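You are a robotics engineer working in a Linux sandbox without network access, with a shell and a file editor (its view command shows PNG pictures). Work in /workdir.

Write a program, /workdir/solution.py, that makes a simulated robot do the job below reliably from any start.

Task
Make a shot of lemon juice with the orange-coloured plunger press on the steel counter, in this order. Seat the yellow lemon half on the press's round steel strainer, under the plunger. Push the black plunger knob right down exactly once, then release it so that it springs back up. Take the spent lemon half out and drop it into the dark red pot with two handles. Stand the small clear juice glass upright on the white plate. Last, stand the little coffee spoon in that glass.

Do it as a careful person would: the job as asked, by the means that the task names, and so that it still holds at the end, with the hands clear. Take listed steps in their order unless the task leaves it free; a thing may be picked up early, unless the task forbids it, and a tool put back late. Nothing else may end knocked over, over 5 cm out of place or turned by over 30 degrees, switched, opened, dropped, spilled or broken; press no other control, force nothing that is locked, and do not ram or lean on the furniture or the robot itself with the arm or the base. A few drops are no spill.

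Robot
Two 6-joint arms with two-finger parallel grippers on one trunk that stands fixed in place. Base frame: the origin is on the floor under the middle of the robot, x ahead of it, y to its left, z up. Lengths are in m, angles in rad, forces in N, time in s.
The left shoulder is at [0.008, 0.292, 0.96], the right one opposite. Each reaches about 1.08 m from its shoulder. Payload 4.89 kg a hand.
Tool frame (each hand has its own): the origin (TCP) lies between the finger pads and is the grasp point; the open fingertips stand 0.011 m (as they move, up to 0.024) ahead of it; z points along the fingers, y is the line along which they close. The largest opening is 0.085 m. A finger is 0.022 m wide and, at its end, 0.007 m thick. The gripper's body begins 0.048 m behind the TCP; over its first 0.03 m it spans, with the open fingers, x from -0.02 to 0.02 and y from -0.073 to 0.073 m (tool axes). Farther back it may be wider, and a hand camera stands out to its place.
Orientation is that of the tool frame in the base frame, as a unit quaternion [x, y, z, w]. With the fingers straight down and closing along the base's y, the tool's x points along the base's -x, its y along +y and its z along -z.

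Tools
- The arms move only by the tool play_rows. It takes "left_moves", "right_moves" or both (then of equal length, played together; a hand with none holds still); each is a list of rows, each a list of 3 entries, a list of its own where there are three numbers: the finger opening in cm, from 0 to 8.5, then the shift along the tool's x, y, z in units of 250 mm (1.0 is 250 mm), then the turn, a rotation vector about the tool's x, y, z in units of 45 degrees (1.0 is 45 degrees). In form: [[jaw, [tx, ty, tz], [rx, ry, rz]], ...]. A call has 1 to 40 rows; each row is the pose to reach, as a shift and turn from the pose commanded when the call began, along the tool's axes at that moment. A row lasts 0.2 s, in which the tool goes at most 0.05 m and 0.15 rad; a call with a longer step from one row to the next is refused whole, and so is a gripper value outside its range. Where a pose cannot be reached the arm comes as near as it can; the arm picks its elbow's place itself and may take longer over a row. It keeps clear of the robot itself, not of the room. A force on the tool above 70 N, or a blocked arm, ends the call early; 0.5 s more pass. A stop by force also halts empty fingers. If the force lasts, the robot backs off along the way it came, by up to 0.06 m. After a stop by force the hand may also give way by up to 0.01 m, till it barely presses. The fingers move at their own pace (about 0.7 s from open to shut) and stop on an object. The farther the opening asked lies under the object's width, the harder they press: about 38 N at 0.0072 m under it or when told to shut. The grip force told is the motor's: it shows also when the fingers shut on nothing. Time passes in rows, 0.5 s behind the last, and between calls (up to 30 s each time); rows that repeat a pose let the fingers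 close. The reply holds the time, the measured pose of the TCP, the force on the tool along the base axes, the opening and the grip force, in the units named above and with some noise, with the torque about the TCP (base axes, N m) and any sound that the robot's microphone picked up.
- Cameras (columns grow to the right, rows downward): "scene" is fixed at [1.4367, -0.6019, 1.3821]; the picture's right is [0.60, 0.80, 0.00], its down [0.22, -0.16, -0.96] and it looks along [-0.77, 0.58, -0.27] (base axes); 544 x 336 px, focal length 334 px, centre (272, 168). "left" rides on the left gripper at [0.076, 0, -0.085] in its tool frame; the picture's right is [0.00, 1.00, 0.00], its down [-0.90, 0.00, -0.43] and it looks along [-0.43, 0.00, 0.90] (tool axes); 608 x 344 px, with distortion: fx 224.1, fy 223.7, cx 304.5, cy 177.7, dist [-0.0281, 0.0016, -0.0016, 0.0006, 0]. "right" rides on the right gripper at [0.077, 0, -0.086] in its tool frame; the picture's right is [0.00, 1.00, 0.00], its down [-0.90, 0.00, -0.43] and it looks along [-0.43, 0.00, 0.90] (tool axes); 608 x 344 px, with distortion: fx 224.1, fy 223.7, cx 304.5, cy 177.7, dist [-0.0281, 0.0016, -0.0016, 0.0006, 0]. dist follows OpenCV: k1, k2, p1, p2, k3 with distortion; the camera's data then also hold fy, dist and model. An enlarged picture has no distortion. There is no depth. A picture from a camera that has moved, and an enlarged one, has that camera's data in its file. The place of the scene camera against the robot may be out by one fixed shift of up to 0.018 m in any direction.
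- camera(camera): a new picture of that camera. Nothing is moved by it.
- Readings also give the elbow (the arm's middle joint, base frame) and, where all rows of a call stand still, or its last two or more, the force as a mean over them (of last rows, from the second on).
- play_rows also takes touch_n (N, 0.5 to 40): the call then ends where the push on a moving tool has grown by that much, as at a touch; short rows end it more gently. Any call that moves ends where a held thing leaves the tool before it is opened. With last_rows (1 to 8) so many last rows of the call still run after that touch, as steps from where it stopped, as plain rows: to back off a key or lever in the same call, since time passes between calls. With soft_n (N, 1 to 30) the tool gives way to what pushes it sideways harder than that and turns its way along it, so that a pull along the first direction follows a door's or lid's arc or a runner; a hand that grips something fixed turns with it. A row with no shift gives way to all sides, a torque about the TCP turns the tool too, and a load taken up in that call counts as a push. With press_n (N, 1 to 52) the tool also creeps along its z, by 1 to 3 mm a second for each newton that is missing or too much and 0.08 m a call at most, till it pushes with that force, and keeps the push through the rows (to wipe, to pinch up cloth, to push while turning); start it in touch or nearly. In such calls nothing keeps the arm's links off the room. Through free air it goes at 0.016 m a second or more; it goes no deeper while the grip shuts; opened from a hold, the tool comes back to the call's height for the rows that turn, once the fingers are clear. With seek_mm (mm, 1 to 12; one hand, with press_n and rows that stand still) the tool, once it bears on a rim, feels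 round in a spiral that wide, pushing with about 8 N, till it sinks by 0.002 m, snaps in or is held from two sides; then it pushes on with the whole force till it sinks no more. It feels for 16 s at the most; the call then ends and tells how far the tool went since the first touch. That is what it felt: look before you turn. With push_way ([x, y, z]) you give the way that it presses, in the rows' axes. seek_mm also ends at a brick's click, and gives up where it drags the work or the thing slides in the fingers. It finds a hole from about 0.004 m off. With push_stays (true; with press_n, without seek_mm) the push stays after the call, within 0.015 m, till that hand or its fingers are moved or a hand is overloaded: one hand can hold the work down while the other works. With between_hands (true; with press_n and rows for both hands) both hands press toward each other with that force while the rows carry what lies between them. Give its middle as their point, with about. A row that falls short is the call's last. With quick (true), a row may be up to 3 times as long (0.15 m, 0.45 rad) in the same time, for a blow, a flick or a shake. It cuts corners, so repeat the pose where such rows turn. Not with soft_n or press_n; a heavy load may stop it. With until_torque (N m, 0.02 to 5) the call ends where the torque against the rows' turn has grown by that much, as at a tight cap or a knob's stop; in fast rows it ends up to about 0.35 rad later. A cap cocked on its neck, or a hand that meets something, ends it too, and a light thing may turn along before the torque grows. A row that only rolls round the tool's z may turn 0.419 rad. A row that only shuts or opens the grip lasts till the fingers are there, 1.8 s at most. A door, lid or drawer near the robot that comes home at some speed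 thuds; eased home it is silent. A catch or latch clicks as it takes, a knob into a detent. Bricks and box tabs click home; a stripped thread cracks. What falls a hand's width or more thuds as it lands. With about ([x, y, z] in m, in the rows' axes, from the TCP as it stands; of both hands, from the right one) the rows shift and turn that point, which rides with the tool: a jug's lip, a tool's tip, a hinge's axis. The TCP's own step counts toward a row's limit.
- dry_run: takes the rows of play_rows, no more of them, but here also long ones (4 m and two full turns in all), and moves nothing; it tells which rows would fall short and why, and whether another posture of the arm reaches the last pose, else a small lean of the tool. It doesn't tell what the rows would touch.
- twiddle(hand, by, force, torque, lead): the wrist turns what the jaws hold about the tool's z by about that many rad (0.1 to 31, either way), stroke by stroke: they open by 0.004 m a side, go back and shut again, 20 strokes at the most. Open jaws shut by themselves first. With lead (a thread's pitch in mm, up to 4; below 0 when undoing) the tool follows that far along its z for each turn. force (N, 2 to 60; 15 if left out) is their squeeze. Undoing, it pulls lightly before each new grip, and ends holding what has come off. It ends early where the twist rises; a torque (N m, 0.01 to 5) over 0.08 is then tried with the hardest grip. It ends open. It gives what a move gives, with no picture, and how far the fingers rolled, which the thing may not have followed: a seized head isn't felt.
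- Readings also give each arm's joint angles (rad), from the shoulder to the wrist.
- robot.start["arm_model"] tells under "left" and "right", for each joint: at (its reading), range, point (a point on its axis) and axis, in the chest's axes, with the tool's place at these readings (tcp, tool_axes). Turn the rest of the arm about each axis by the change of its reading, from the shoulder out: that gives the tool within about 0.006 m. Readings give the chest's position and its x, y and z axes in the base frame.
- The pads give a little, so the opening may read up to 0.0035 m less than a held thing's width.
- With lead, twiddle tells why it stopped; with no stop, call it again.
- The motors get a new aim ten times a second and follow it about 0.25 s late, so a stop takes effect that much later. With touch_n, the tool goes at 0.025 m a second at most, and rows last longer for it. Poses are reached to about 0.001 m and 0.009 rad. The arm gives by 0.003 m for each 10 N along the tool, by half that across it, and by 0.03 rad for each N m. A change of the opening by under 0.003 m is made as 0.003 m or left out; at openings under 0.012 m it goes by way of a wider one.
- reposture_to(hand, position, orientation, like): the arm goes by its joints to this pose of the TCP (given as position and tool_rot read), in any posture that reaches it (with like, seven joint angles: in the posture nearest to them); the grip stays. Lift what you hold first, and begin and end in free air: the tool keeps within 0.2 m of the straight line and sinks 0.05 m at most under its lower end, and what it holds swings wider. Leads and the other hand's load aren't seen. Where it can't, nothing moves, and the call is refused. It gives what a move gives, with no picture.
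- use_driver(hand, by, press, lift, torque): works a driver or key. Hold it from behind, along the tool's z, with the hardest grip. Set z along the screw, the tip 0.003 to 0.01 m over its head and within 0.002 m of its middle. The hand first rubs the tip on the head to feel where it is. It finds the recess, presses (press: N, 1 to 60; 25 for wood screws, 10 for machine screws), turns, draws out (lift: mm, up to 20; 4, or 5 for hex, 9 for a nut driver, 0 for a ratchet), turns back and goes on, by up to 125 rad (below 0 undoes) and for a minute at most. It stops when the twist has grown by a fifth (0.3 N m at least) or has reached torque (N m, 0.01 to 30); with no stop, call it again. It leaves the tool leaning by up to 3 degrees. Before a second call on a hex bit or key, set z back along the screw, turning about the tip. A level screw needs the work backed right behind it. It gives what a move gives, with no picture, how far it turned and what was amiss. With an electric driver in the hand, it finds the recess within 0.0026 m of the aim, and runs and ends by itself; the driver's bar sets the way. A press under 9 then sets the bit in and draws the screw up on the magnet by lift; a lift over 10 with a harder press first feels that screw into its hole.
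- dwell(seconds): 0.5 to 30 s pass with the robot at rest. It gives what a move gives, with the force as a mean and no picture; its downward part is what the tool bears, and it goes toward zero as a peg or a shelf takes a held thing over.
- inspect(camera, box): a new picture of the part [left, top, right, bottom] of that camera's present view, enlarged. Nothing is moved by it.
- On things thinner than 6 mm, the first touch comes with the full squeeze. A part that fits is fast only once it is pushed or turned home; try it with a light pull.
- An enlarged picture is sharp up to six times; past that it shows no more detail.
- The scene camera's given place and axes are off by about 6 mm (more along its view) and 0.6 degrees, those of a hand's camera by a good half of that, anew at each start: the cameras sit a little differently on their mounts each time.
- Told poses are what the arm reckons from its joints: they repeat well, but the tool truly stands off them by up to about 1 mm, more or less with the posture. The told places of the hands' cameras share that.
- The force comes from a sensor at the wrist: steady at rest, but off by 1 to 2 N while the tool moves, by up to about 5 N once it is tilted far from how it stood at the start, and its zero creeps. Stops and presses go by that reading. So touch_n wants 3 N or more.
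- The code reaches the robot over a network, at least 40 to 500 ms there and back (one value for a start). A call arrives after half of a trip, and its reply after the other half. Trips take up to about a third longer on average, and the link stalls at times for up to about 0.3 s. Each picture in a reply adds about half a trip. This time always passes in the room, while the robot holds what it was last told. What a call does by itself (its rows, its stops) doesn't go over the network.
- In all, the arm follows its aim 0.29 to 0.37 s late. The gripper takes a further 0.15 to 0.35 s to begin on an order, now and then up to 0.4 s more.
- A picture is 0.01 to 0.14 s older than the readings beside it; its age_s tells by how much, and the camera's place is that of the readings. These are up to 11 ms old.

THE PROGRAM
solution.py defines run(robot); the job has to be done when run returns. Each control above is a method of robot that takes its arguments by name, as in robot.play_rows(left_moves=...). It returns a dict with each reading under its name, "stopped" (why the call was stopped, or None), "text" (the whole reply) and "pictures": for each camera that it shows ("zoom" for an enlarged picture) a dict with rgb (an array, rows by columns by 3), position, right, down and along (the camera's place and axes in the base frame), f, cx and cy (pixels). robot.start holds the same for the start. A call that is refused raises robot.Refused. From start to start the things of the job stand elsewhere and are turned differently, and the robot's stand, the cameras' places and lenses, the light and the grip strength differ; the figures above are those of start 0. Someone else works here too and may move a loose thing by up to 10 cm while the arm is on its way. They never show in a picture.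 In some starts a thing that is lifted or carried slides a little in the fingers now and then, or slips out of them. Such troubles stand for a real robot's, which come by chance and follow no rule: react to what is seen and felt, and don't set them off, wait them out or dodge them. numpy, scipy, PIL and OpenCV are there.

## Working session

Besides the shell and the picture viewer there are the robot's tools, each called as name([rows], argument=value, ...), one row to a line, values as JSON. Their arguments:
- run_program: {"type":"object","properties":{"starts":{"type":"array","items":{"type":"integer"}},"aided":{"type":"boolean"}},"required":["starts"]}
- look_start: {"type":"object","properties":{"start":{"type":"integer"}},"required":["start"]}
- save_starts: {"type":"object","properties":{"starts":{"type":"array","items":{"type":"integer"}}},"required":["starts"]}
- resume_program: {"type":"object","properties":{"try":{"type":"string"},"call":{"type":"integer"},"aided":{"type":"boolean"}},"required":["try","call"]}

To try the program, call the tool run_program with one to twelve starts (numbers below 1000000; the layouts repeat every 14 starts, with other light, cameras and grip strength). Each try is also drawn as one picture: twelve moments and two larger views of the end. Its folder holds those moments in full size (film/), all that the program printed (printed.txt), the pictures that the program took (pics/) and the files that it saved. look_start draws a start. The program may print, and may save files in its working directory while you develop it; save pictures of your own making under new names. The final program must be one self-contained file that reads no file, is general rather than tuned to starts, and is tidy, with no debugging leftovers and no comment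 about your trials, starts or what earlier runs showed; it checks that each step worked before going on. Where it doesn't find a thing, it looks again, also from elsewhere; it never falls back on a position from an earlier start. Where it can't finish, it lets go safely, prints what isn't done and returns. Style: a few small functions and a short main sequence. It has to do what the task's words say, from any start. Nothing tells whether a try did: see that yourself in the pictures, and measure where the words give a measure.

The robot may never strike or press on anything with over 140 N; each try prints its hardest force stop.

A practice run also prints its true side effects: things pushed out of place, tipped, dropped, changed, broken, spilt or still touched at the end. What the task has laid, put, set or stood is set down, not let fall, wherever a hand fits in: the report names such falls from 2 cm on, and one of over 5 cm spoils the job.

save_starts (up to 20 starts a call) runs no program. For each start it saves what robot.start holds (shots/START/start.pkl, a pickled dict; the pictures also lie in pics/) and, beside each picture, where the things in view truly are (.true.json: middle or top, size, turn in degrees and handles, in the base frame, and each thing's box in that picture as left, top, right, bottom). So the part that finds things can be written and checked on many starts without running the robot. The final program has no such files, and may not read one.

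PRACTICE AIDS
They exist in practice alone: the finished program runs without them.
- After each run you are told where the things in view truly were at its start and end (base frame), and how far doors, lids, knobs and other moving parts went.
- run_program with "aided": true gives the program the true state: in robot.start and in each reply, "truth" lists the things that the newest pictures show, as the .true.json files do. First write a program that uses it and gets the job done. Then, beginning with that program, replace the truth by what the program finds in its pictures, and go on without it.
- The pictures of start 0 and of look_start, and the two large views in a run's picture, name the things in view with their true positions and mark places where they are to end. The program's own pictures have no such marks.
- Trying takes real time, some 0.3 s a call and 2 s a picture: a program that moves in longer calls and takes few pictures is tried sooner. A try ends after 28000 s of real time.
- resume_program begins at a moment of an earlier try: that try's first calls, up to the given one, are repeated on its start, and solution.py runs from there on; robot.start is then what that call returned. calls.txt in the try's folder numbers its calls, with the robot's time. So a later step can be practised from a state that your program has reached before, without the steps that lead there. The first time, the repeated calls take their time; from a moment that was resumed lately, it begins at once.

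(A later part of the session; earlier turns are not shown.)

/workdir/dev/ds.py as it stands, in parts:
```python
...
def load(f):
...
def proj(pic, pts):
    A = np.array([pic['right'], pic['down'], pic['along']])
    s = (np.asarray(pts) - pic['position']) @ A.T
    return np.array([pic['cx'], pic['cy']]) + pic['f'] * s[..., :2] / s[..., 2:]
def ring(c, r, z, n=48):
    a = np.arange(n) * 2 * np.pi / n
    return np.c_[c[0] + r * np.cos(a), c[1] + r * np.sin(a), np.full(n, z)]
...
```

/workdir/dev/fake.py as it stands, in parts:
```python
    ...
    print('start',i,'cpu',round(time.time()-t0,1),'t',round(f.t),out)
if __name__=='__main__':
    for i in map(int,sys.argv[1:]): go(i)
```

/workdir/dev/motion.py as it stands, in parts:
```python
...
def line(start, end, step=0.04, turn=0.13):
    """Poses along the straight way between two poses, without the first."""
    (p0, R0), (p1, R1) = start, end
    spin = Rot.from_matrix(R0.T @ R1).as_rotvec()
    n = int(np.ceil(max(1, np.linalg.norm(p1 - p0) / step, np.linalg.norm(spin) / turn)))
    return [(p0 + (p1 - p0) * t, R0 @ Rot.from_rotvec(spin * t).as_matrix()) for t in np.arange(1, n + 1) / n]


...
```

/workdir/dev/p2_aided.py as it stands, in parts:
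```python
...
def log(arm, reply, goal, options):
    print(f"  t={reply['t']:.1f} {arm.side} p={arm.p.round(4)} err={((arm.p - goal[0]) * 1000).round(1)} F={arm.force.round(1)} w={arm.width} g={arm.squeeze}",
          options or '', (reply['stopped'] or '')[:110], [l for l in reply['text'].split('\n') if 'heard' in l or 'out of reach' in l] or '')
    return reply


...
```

View /tmp/a.png

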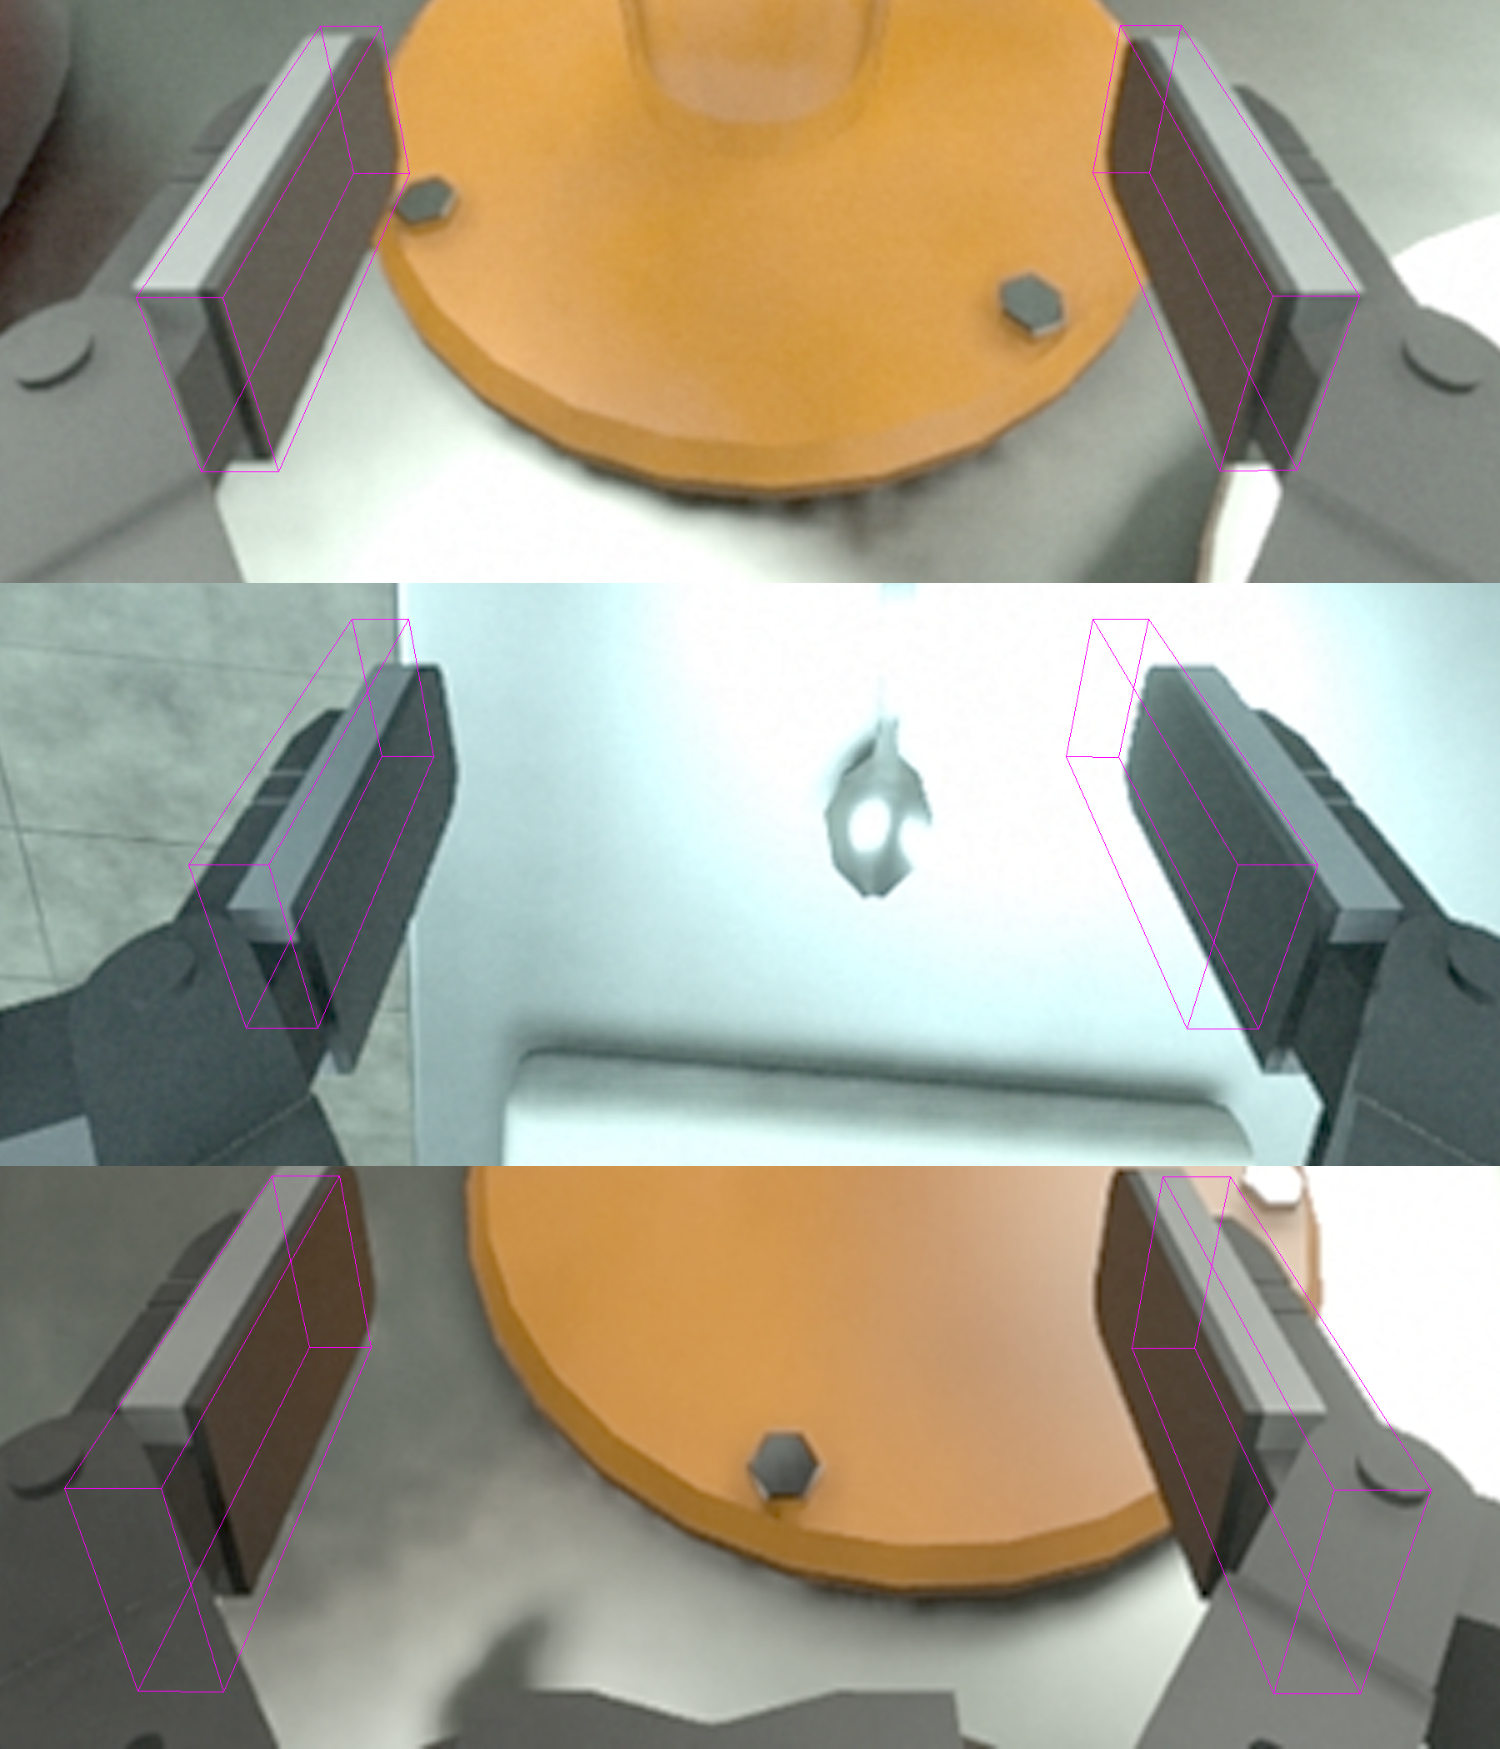

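```bash
cd /workdir && cat > dev/t_cal.py <<'EOF'
import sys; sys.path.insert(0,'dev')
from ds import *
from itertools import product
from scipy import ndimage
EYE = np.array([0.077, 0, -0.0866])
EYE_AXES = np.array([[0, 1, 0], [-0.9025, 0, -0.4307], [-0.4307, 0, 0.9025]])
def grid(*ranges): return np.array(list(product(*[np.linspace(*r) for r in ranges])))
def edges(h):
    i,o,t,b,f,r=h+.0004,h+.0074,.011,-.011,.0105,-.027
    E=[((t,o,f-.003),(t,o,r+.002),8),((t,i+.002,f),(t,o-.001,f),4),((t-.003,i,f),(b+.005,i,f),6),((b,i,f-.006),(b,i,r+.002),8),((t,i+.002,r),(t,o-.001,r),4),((t,i+.0013,f-.003),(t,i+.0013,r+.002),6)]
    P=[];T=[]
    for s in (1,-1):
        for a,b_,n in E:
            a=np.array(a)*[1,s,1]; b_=np.array(b_)*[1,s,1]
            P+=list(np.linspace(a,b_,n)); T+=[(b_-a)/np.linalg.norm(b_-a)]*n
    return (np.array(P)-EYE)@EYE_AXES.T, np.array(T)@EYE_AXES.T
def calib(pic,width):
    P,T=edges(width/2); f=pic['f']; c=np.array([pic['cx'],pic['cy']])-.5
    px=lambda q:c+f*q[...,:2]/q[...,2:]
    t=px(P+1e-4*T)-px(P); t/=np.linalg.norm(t,axis=1,keepdims=True); n=t[:,::-1]*[1,-1]
    L=np.log(pic['rgb'].astype(np.float32).mean(2)+8)
    best=np.zeros(3)
    for span,N in ((.012,17),(.003,13),(.0006,7)):
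        w=max(1.0,f*span/N*1.5/.11)
        G=cv2.GaussianBlur(L,(0,0),w*.7)
        S=best+grid(*[(-span,span,N)]*3)
        uv=px(P[None]-S[:,None])
        sm=lambda q:ndimage.map_coordinates(G,[q[...,1],q[...,0]],order=1,mode='nearest')
        gn=np.abs(sm(uv+w*n)-sm(uv-w*n)); gt=np.abs(sm(uv+w*t)-sm(uv-w*t))
        e=np.maximum(gn-gt,0); e=e/(e+.3)
        sc=e.mean(1); best=S[sc.argmax()]
    return best,sc.max()
if __name__=='__main__':
  for run in sys.argv[1:]:
    for side in ('right','left'):
        for f in sorted(glob.glob(run+'/*.pkl')):
            d=load(f)
            if d['side']!=side or d['width']<.084 or d['pic']['f']>260: continue
            b,s=calib(d['pic'],d['width']); print(f,side,(b*1000).round(1),round(s,2),d['pic']['f'])
EOF
python dev/t_cal.py runs/015_start0 runs/015_start1 runs/015_start8
```

```text
runs/015_start0/01_press.pkl right [3.8 2.3 2.9] 0.41 208.9
runs/015_start0/02_plate.pkl right [3.8 2.5 2.5] 0.4 208.9
runs/015_start0/04_lemon.pkl right [3.8 2.5 2.5] 0.4 208.9
runs/015_start0/06_glass.pkl right [3.7 2.5 2.7] 0.59 208.9
runs/015_start0/03_pot.pkl left [ 3.  1. -9.] 0.47 208.9
runs/015_start0/08_glass.pkl left [ 3.  1. -9.] 0.55 243.0
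runs/015_start1/01_press.pkl right [ 1.8  2.  -1.7] 0.38 208.9
runs/015_start1/02_plate.pkl right [ 1.8  2.  -1.7] 0.38 208.9
runs/015_start1/04_lemon.pkl right [ 1.8  1.7 -0.9] 0.37 208.9
runs/015_start1/06_glass.pkl right [ 1.8  1.7 -1.2] 0.62 208.9
runs/015_start1/21_glass.pkl right [ 1.8  1.7 -0.8] 0.59 242.5
runs/015_start1/22_spoon.pkl right [ 1.8  2.  -1.2] 0.38 208.9
runs/015_start1/23_spoon.pkl right [ 1.8  1.7 -1.2] 0.54 209.3
runs/015_start1/03_pot.pkl left [-0.3  1.  -2.5] 0.39 208.9
runs/015_start8/01_press.pkl right [-6.  -2.8  3.8] 0.37 208.9
runs/015_start8/02_plate.pkl right [-6.  -2.8  3.8] 0.38 208.9
runs/015_start8/04_lemon.pkl right [-6.  -3.2  4.2] 0.38 208.9
runs/015_start8/24_spoon.pkl right [-6.  -3.   4.3] 0.36 208.9
runs/015_start8/25_spoon.pkl right [-6.2 -2.5  3. ] 0.52 225.8
runs/015_start8/03_pot.pkl left [ 0.8 -1.   1.8] 0.47 208.9
runs/015_start8/06_glass.pkl left [ 0.8 -1.   1.5] 0.55 208.9
runs/015_start8/08_glass.pkl left [ 0.8 -1.   1.5] 0.56 241.5
runs/015_start8/23_glass.pkl left [ 0.8 -1.   1.5] 0.55 242.0
```

```bash
cd /workdir && cat >> dev/ds.py <<'EOF'

_cal = {}
def calibrated(f):
    """Load with the camera's place corrected by the finger calibration of that run."""
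    import os, t_cal
    d = load(f); key = os.path.dirname(f), d['side']
    if key not in _cal:
        _cal[key] = np.zeros(3)
        for g in sorted(glob.glob(key[0] + '/*.pkl')):
            e = load(g)
            if e['side'] == key[1] and e['width'] > .084 and e['pic']['f'] < 330:
                _cal[key] = t_cal.calib(e['pic'], e['width'])[0]; break
    p = d['pic']; d['offset'] = _cal[key]; d['raw'] = dict(p)
    p['position'] = p['position'] + _cal[key] @ np.array([p['right'], p['down'], p['along']])
    return d
EOF
python - <<'EOF'
import sys; sys.path.insert(0,'dev')
from ds import *
from PIL import Image
fs=[f for r in ('015_start0','015_start1','015_start8') for f in sorted(glob.glob(f'runs/{r}/*.pkl')) if 'glass' in f or '05_press' in f]
ims=[]
for f in fs:
    d=calibrated(f); g=d['P']['glass']; p=d['pic']
    v=g+[0,0,.04]-p['position']; v/=np.linalg.norm(v); s=np.cross(v,[0,0,1]); s/=np.linalg.norm(s); u=np.cross(s,v)
    a,b=np.meshgrid(np.linspace(-.05,.05,250),np.linspace(.085,-.075,400))
    uv=(proj(p,g+[0,0,.04]+a[...,None]*s+b[...,None]*u)-.5).astype(np.float32)
    im=cv2.remap(p['rgb'],uv[...,0],uv[...,1],cv2.INTER_CUBIC)
    L=np.log(im.astype(np.float32).mean(2)+8); H=np.clip(128+900*(cv2.GaussianBlur(L,(0,0),1)-cv2.GaussianBlur(L,(0,0),5)),0,255).astype(np.uint8)
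    H=np.dstack([H]*3).copy()
    for r in (ring(g,.027,g[2],24),ring(g,.033,g[2]+.1,24)):
        for q in r:
            w=q-p['position']; w=p['position']+w*((g+[0,0,.04]-p['position'])@v)/(w@v)-(g+[0,0,.04])
            cv2.circle(H,(int(125+w@s/.0004),int((.085-w@u)/.0004)),1,(255,0,255),-1)
    cv2.putText(im,f[14:-4],(2,12),0,.4,(255,0,255))
    ims.append(np.vstack([im,H]))
print(len(ims))
ims=(ims+[ims[0]*0]*16)[:16]
Image.fromarray(np.vstack([np.hstack(ims[:8]),np.hstack(ims[8:])])).save('/tmp/a.png')
EOF
```

```text
18
```

View /tmp/a.png

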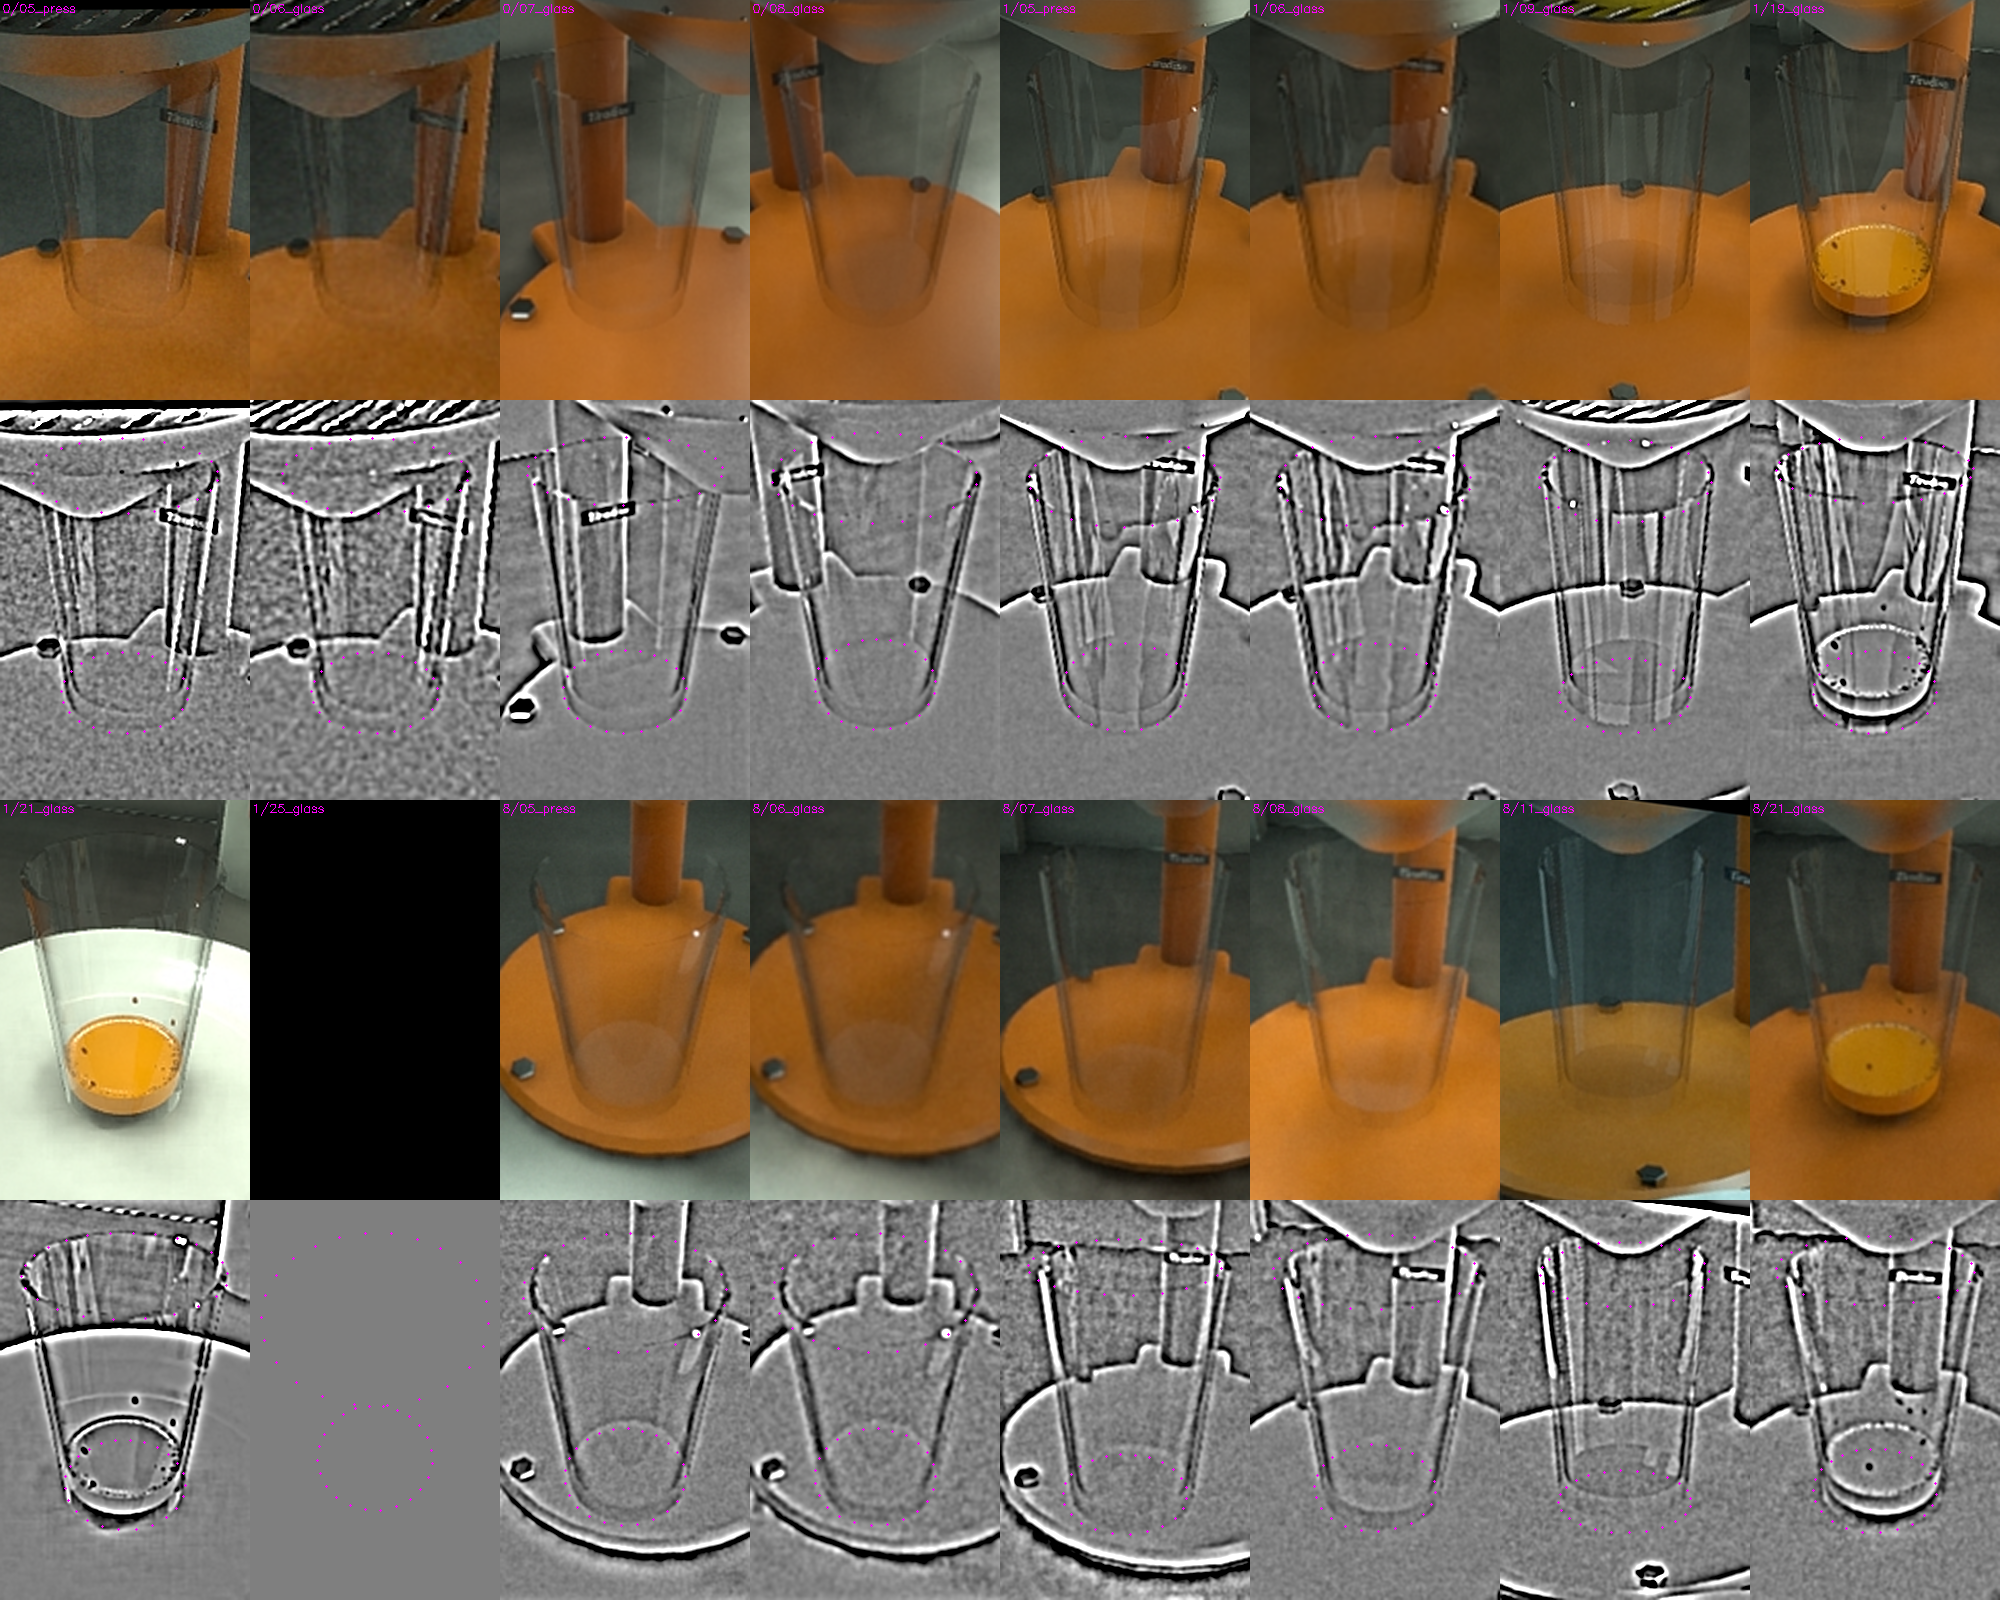

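```bash
cd /workdir && python - <<'EOF'
import sys; sys.path.insert(0,'dev')
from ds import *
import json
from PIL import Image, ImageDraw
rows={}
def add(name,rgb,grey):
    c=np.median(rgb,0)/grey; c8=np.uint8(np.clip(c/c.max()*255,0,255)); h,s,v=cv2.cvtColor(np.float32(c/c.max())[None,None],cv2.COLOR_RGB2HSV)[0,0]
    rows.setdefault(name,[]).append(((h+60)%360-60,s,c.max()))
def smp(p,pts):
    uv=proj(p,pts).astype(int); ok=(uv[:,0]>0)&(uv[:,1]>0)&(uv[:,0]<p['rgb'].shape[1])&(uv[:,1]<p['rgb'].shape[0])
    return p['rgb'][uv[ok,1],uv[ok,0]].astype(float)
greys=[]
for i in range(14):
    s=pickle.load(open(f'shots/{i}/start.pkl','rb'))
    T={}
    for c in ('scene','left','right'):
        for t in json.load(open(f'shots/{i}/pics/000_{c}.true.json'))['things']: T[t['name']]=t
    for side in ('right','left','scene'):
        p=s['pictures'][side]; p['position']=np.array(p['position'])
        f=p['rgb'].reshape(-1,3).astype(float); m=(f.min(1)>30)&(f.max(1)<235)
        grey=np.median(f[m]/f[m].mean(1,keepdims=True),0); greys.append(grey)
        pr=np.array([*T['citrus press strainer']['top'][:2],.892])
        for name,pts in (('base',ring(pr,.05,.892)),('lemon',ring(T['lemon half']['centre'],.008,.905)),('potin',ring(T['enamel pot']['centre'],.05,1.0)),('plate',ring(T['serving platter']['centre'],.085,.9)),
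                         ('counter',ring(pr+[0,.15,0],.03,.88))):
            v=smp(p,pts)
            if len(v)>20 and np.median(v.max(1))>55: add(name,v,grey)
print(np.round(np.percentile(greys,[0,50,100],axis=0),2))
for k,v in rows.items(): print(k,len(v),np.round(np.percentile(v,[0,10,50,90,100],axis=0).T,2).tolist())
for run in ('015_start0','015_start1','015_start8'):
    for f in sorted(glob.glob(f'runs/{run}/*.pkl')):
        d=load(f); x=d['pic']['rgb'].reshape(-1,3).astype(float); m=(x.min(1)>30)&(x.max(1)<235)&(x.min(1)>.55*x.max(1))
        if run!='015_start1': print(f[14:],d['side'],np.median(x[m]/x[m].mean(1,keepdims=True),0).round(2),end=' | ')
EOF
```

```text
[[0.87 1.01 0.74]
 [0.99 1.07 0.93]
 [1.25 1.11 1.05]]
base 42 [[18.5, 21.67, 25.84, 27.09, 60.54], [0.09, 0.62, 0.79, 0.82, 0.84], [51.57, 135.51, 156.68, 176.47, 189.59]]
lemon 37 [[38.11, 44.91, 48.77, 50.98, 219.21], [0.12, 0.58, 0.66, 0.73, 0.82], [60.51, 184.74, 222.11, 249.12, 260.15]]
potin 28 [[190.9, 200.75, 207.94, 213.7, 243.1], [0.05, 0.15, 0.29, 0.33, 0.33], [59.92, 74.52, 93.78, 105.82, 115.58]]
plate 40 [[-44.32, -21.07, 246.1, 279.96, 297.34], [0.04, 0.05, 0.08, 0.11, 0.19], [62.39, 134.85, 232.37, 257.52, 268.11]]
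counter 15 [[-1.13, 3.55, 195.0, 208.25, 221.54], [0.04, 0.06, 0.2, 0.35, 0.55], [54.29, 54.89, 63.64, 86.27, 169.31]]
0/01_press.pkl right [0.98 1.07 0.94] | 0/02_plate.pkl right [0.98 1.08 0.94] | 0/03_pot.pkl left [1.02 1.07 0.92] | 0/04_lemon.pkl right [0.98 1.07 0.94] | 0/05_press.pkl right [0.95 1.08 0.97] | 0/06_glass.pkl right [0.97 1.07 0.97] | 0/07_glass.pkl left [1.   1.06 0.93] | 0/08_glass.pkl left [1.   1.05 0.94] | 0/09_lemon.pkl right [0.97 1.06 0.97] | 0/10_lemon.pkl right [1.   1.06 0.94] | 0/11_lemon.pkl right [0.97 1.06 0.97] | 0/12_lemon.pkl right [1.01 1.06 0.93] | 0/13_lemon.pkl left [1.01 1.05 0.95] | 8/01_press.pkl right [0.85 1.11 1.05] | 8/02_plate.pkl right [0.85 1.11 1.05] | 8/03_pot.pkl left [0.99 1.08 0.94] | 8/04_lemon.pkl right [0.85 1.11 1.04] | 8/05_press.pkl left [0.96 1.08 0.96] | 8/06_glass.pkl left [0.97 1.07 0.96] | 8/07_glass.pkl left [0.97 1.07 0.95] | 8/08_glass.pkl left [0.97 1.07 0.96] | 8/09_lemon.pkl right [0.84 1.09 1.07] | 8/10_lemon.pkl right [0.83 1.1  1.08] | 8/11_glass.pkl right [0.86 1.09 1.05] | 8/12_lemon.pkl right [0.82 1.1  1.08] | 8/13_knob.pkl right [0.81 1.11 1.09] | 8/14_juice.pkl right [0.86 1.08 1.06] | 8/15_knob.pkl right [0.81 1.11 1.09] | 8/16_pot.pkl left [0.99 1.08 0.93] | 8/17_lemon.pkl left [0.96 1.08 0.96] | 8/18_pot.pkl left [0.91 1.09 0.99] | 8/19_inpot.pkl left [0.89 1.1  1.01] | 8/20_plate.pkl right [0.87 1.09 1.04] | 8/21_glass.pkl left [0.97 1.08 0.95] | 8/22_plate.pkl left [0.98 1.07 0.95] | 8/23_glass.pkl left [0.98 1.07 0.96] | 8/24_spoon.pkl right [0.85 1.1  1.05] | 8/25_spoon.pkl right [0.84 1.09 1.07] | 8/26_held.pkl right [0.86 1.1  1.03] | 8/27_glass.pkl right [0.84 1.1  1.07] | 8/28_stood.pkl right [0.84 1.08 1.07] | 8/29_stood.pkl right [0.86 1.08 1.06] | 8/30_stood.pkl left [0.97 1.07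 0.96] | 
```

```bash
cd /workdir && ls runs/012_start*/*spoon* runs/009_start*/*spoon* runs/014*/*.pkl 2>/dev/null | head -20; python - <<'EOF'
import sys; sys.path.insert(0,'dev')
from ds import *
from PIL import Image
fs=sorted(glob.glob('runs/01[25]_start*/*spoon*.pkl'))
ims=[]
for f in fs:
    d=calibrated(f); s=d['P']['spoon']; p=d['pic']
    al=np.array([np.cos(s[3]),np.sin(s[3]),0]); ac=np.array([-al[1],al[0],0])
    a,b=np.meshgrid(np.linspace(-.08,.08,800),np.linspace(.03,-.03,300))
    uv=(proj(p,np.r_[s[:2],.883]+a[...,None]*al+b[...,None]*ac)-.5).astype(np.float32)
    im=cv2.remap(p['rgb'],uv[...,0],uv[...,1],cv2.INTER_CUBIC)
    for k in range(0,800,50): cv2.line(im,(k,0),(k,8),(255,0,255))
    for k in range(0,300,50): cv2.line(im,(0,k),(8,k),(255,0,255))
    v=s[:3]-p['position']; cv2.putText(im,f[5:]+' shift/z along %.2f across %.2f'%(v@al/-v[2],v@ac/-v[2]),(12,290),0,.5,(255,0,255))
    ims.append(im)
print(len(ims))
if len(ims)%2: ims.append(ims[0]*0)
Image.fromarray(np.vstack([np.hstack(ims[i:i+2]) for i in range(0,len(ims),2)])).save('/tmp/a.png')
EOF
```

```text
runs/012_start0/24_spoon-view.pkl
runs/012_start0/25_spoon-ready.pkl
runs/012_start0/26_spoon-grasp.pkl
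runs/012_start0/27_spoon-held.pkl
runs/012_start8/24_spoon-view.pkl
runs/012_start8/25_spoon-ready.pkl
runs/012_start8/26_spoon-grasp.pkl
runs/012_start8/27_spoon-held.pkl
runs/012_start8/28_spoon-over.pkl
runs/012_start8/29_spoon-over-left.pkl
runs/012_start8/30_spoon-stood.pkl
15
```

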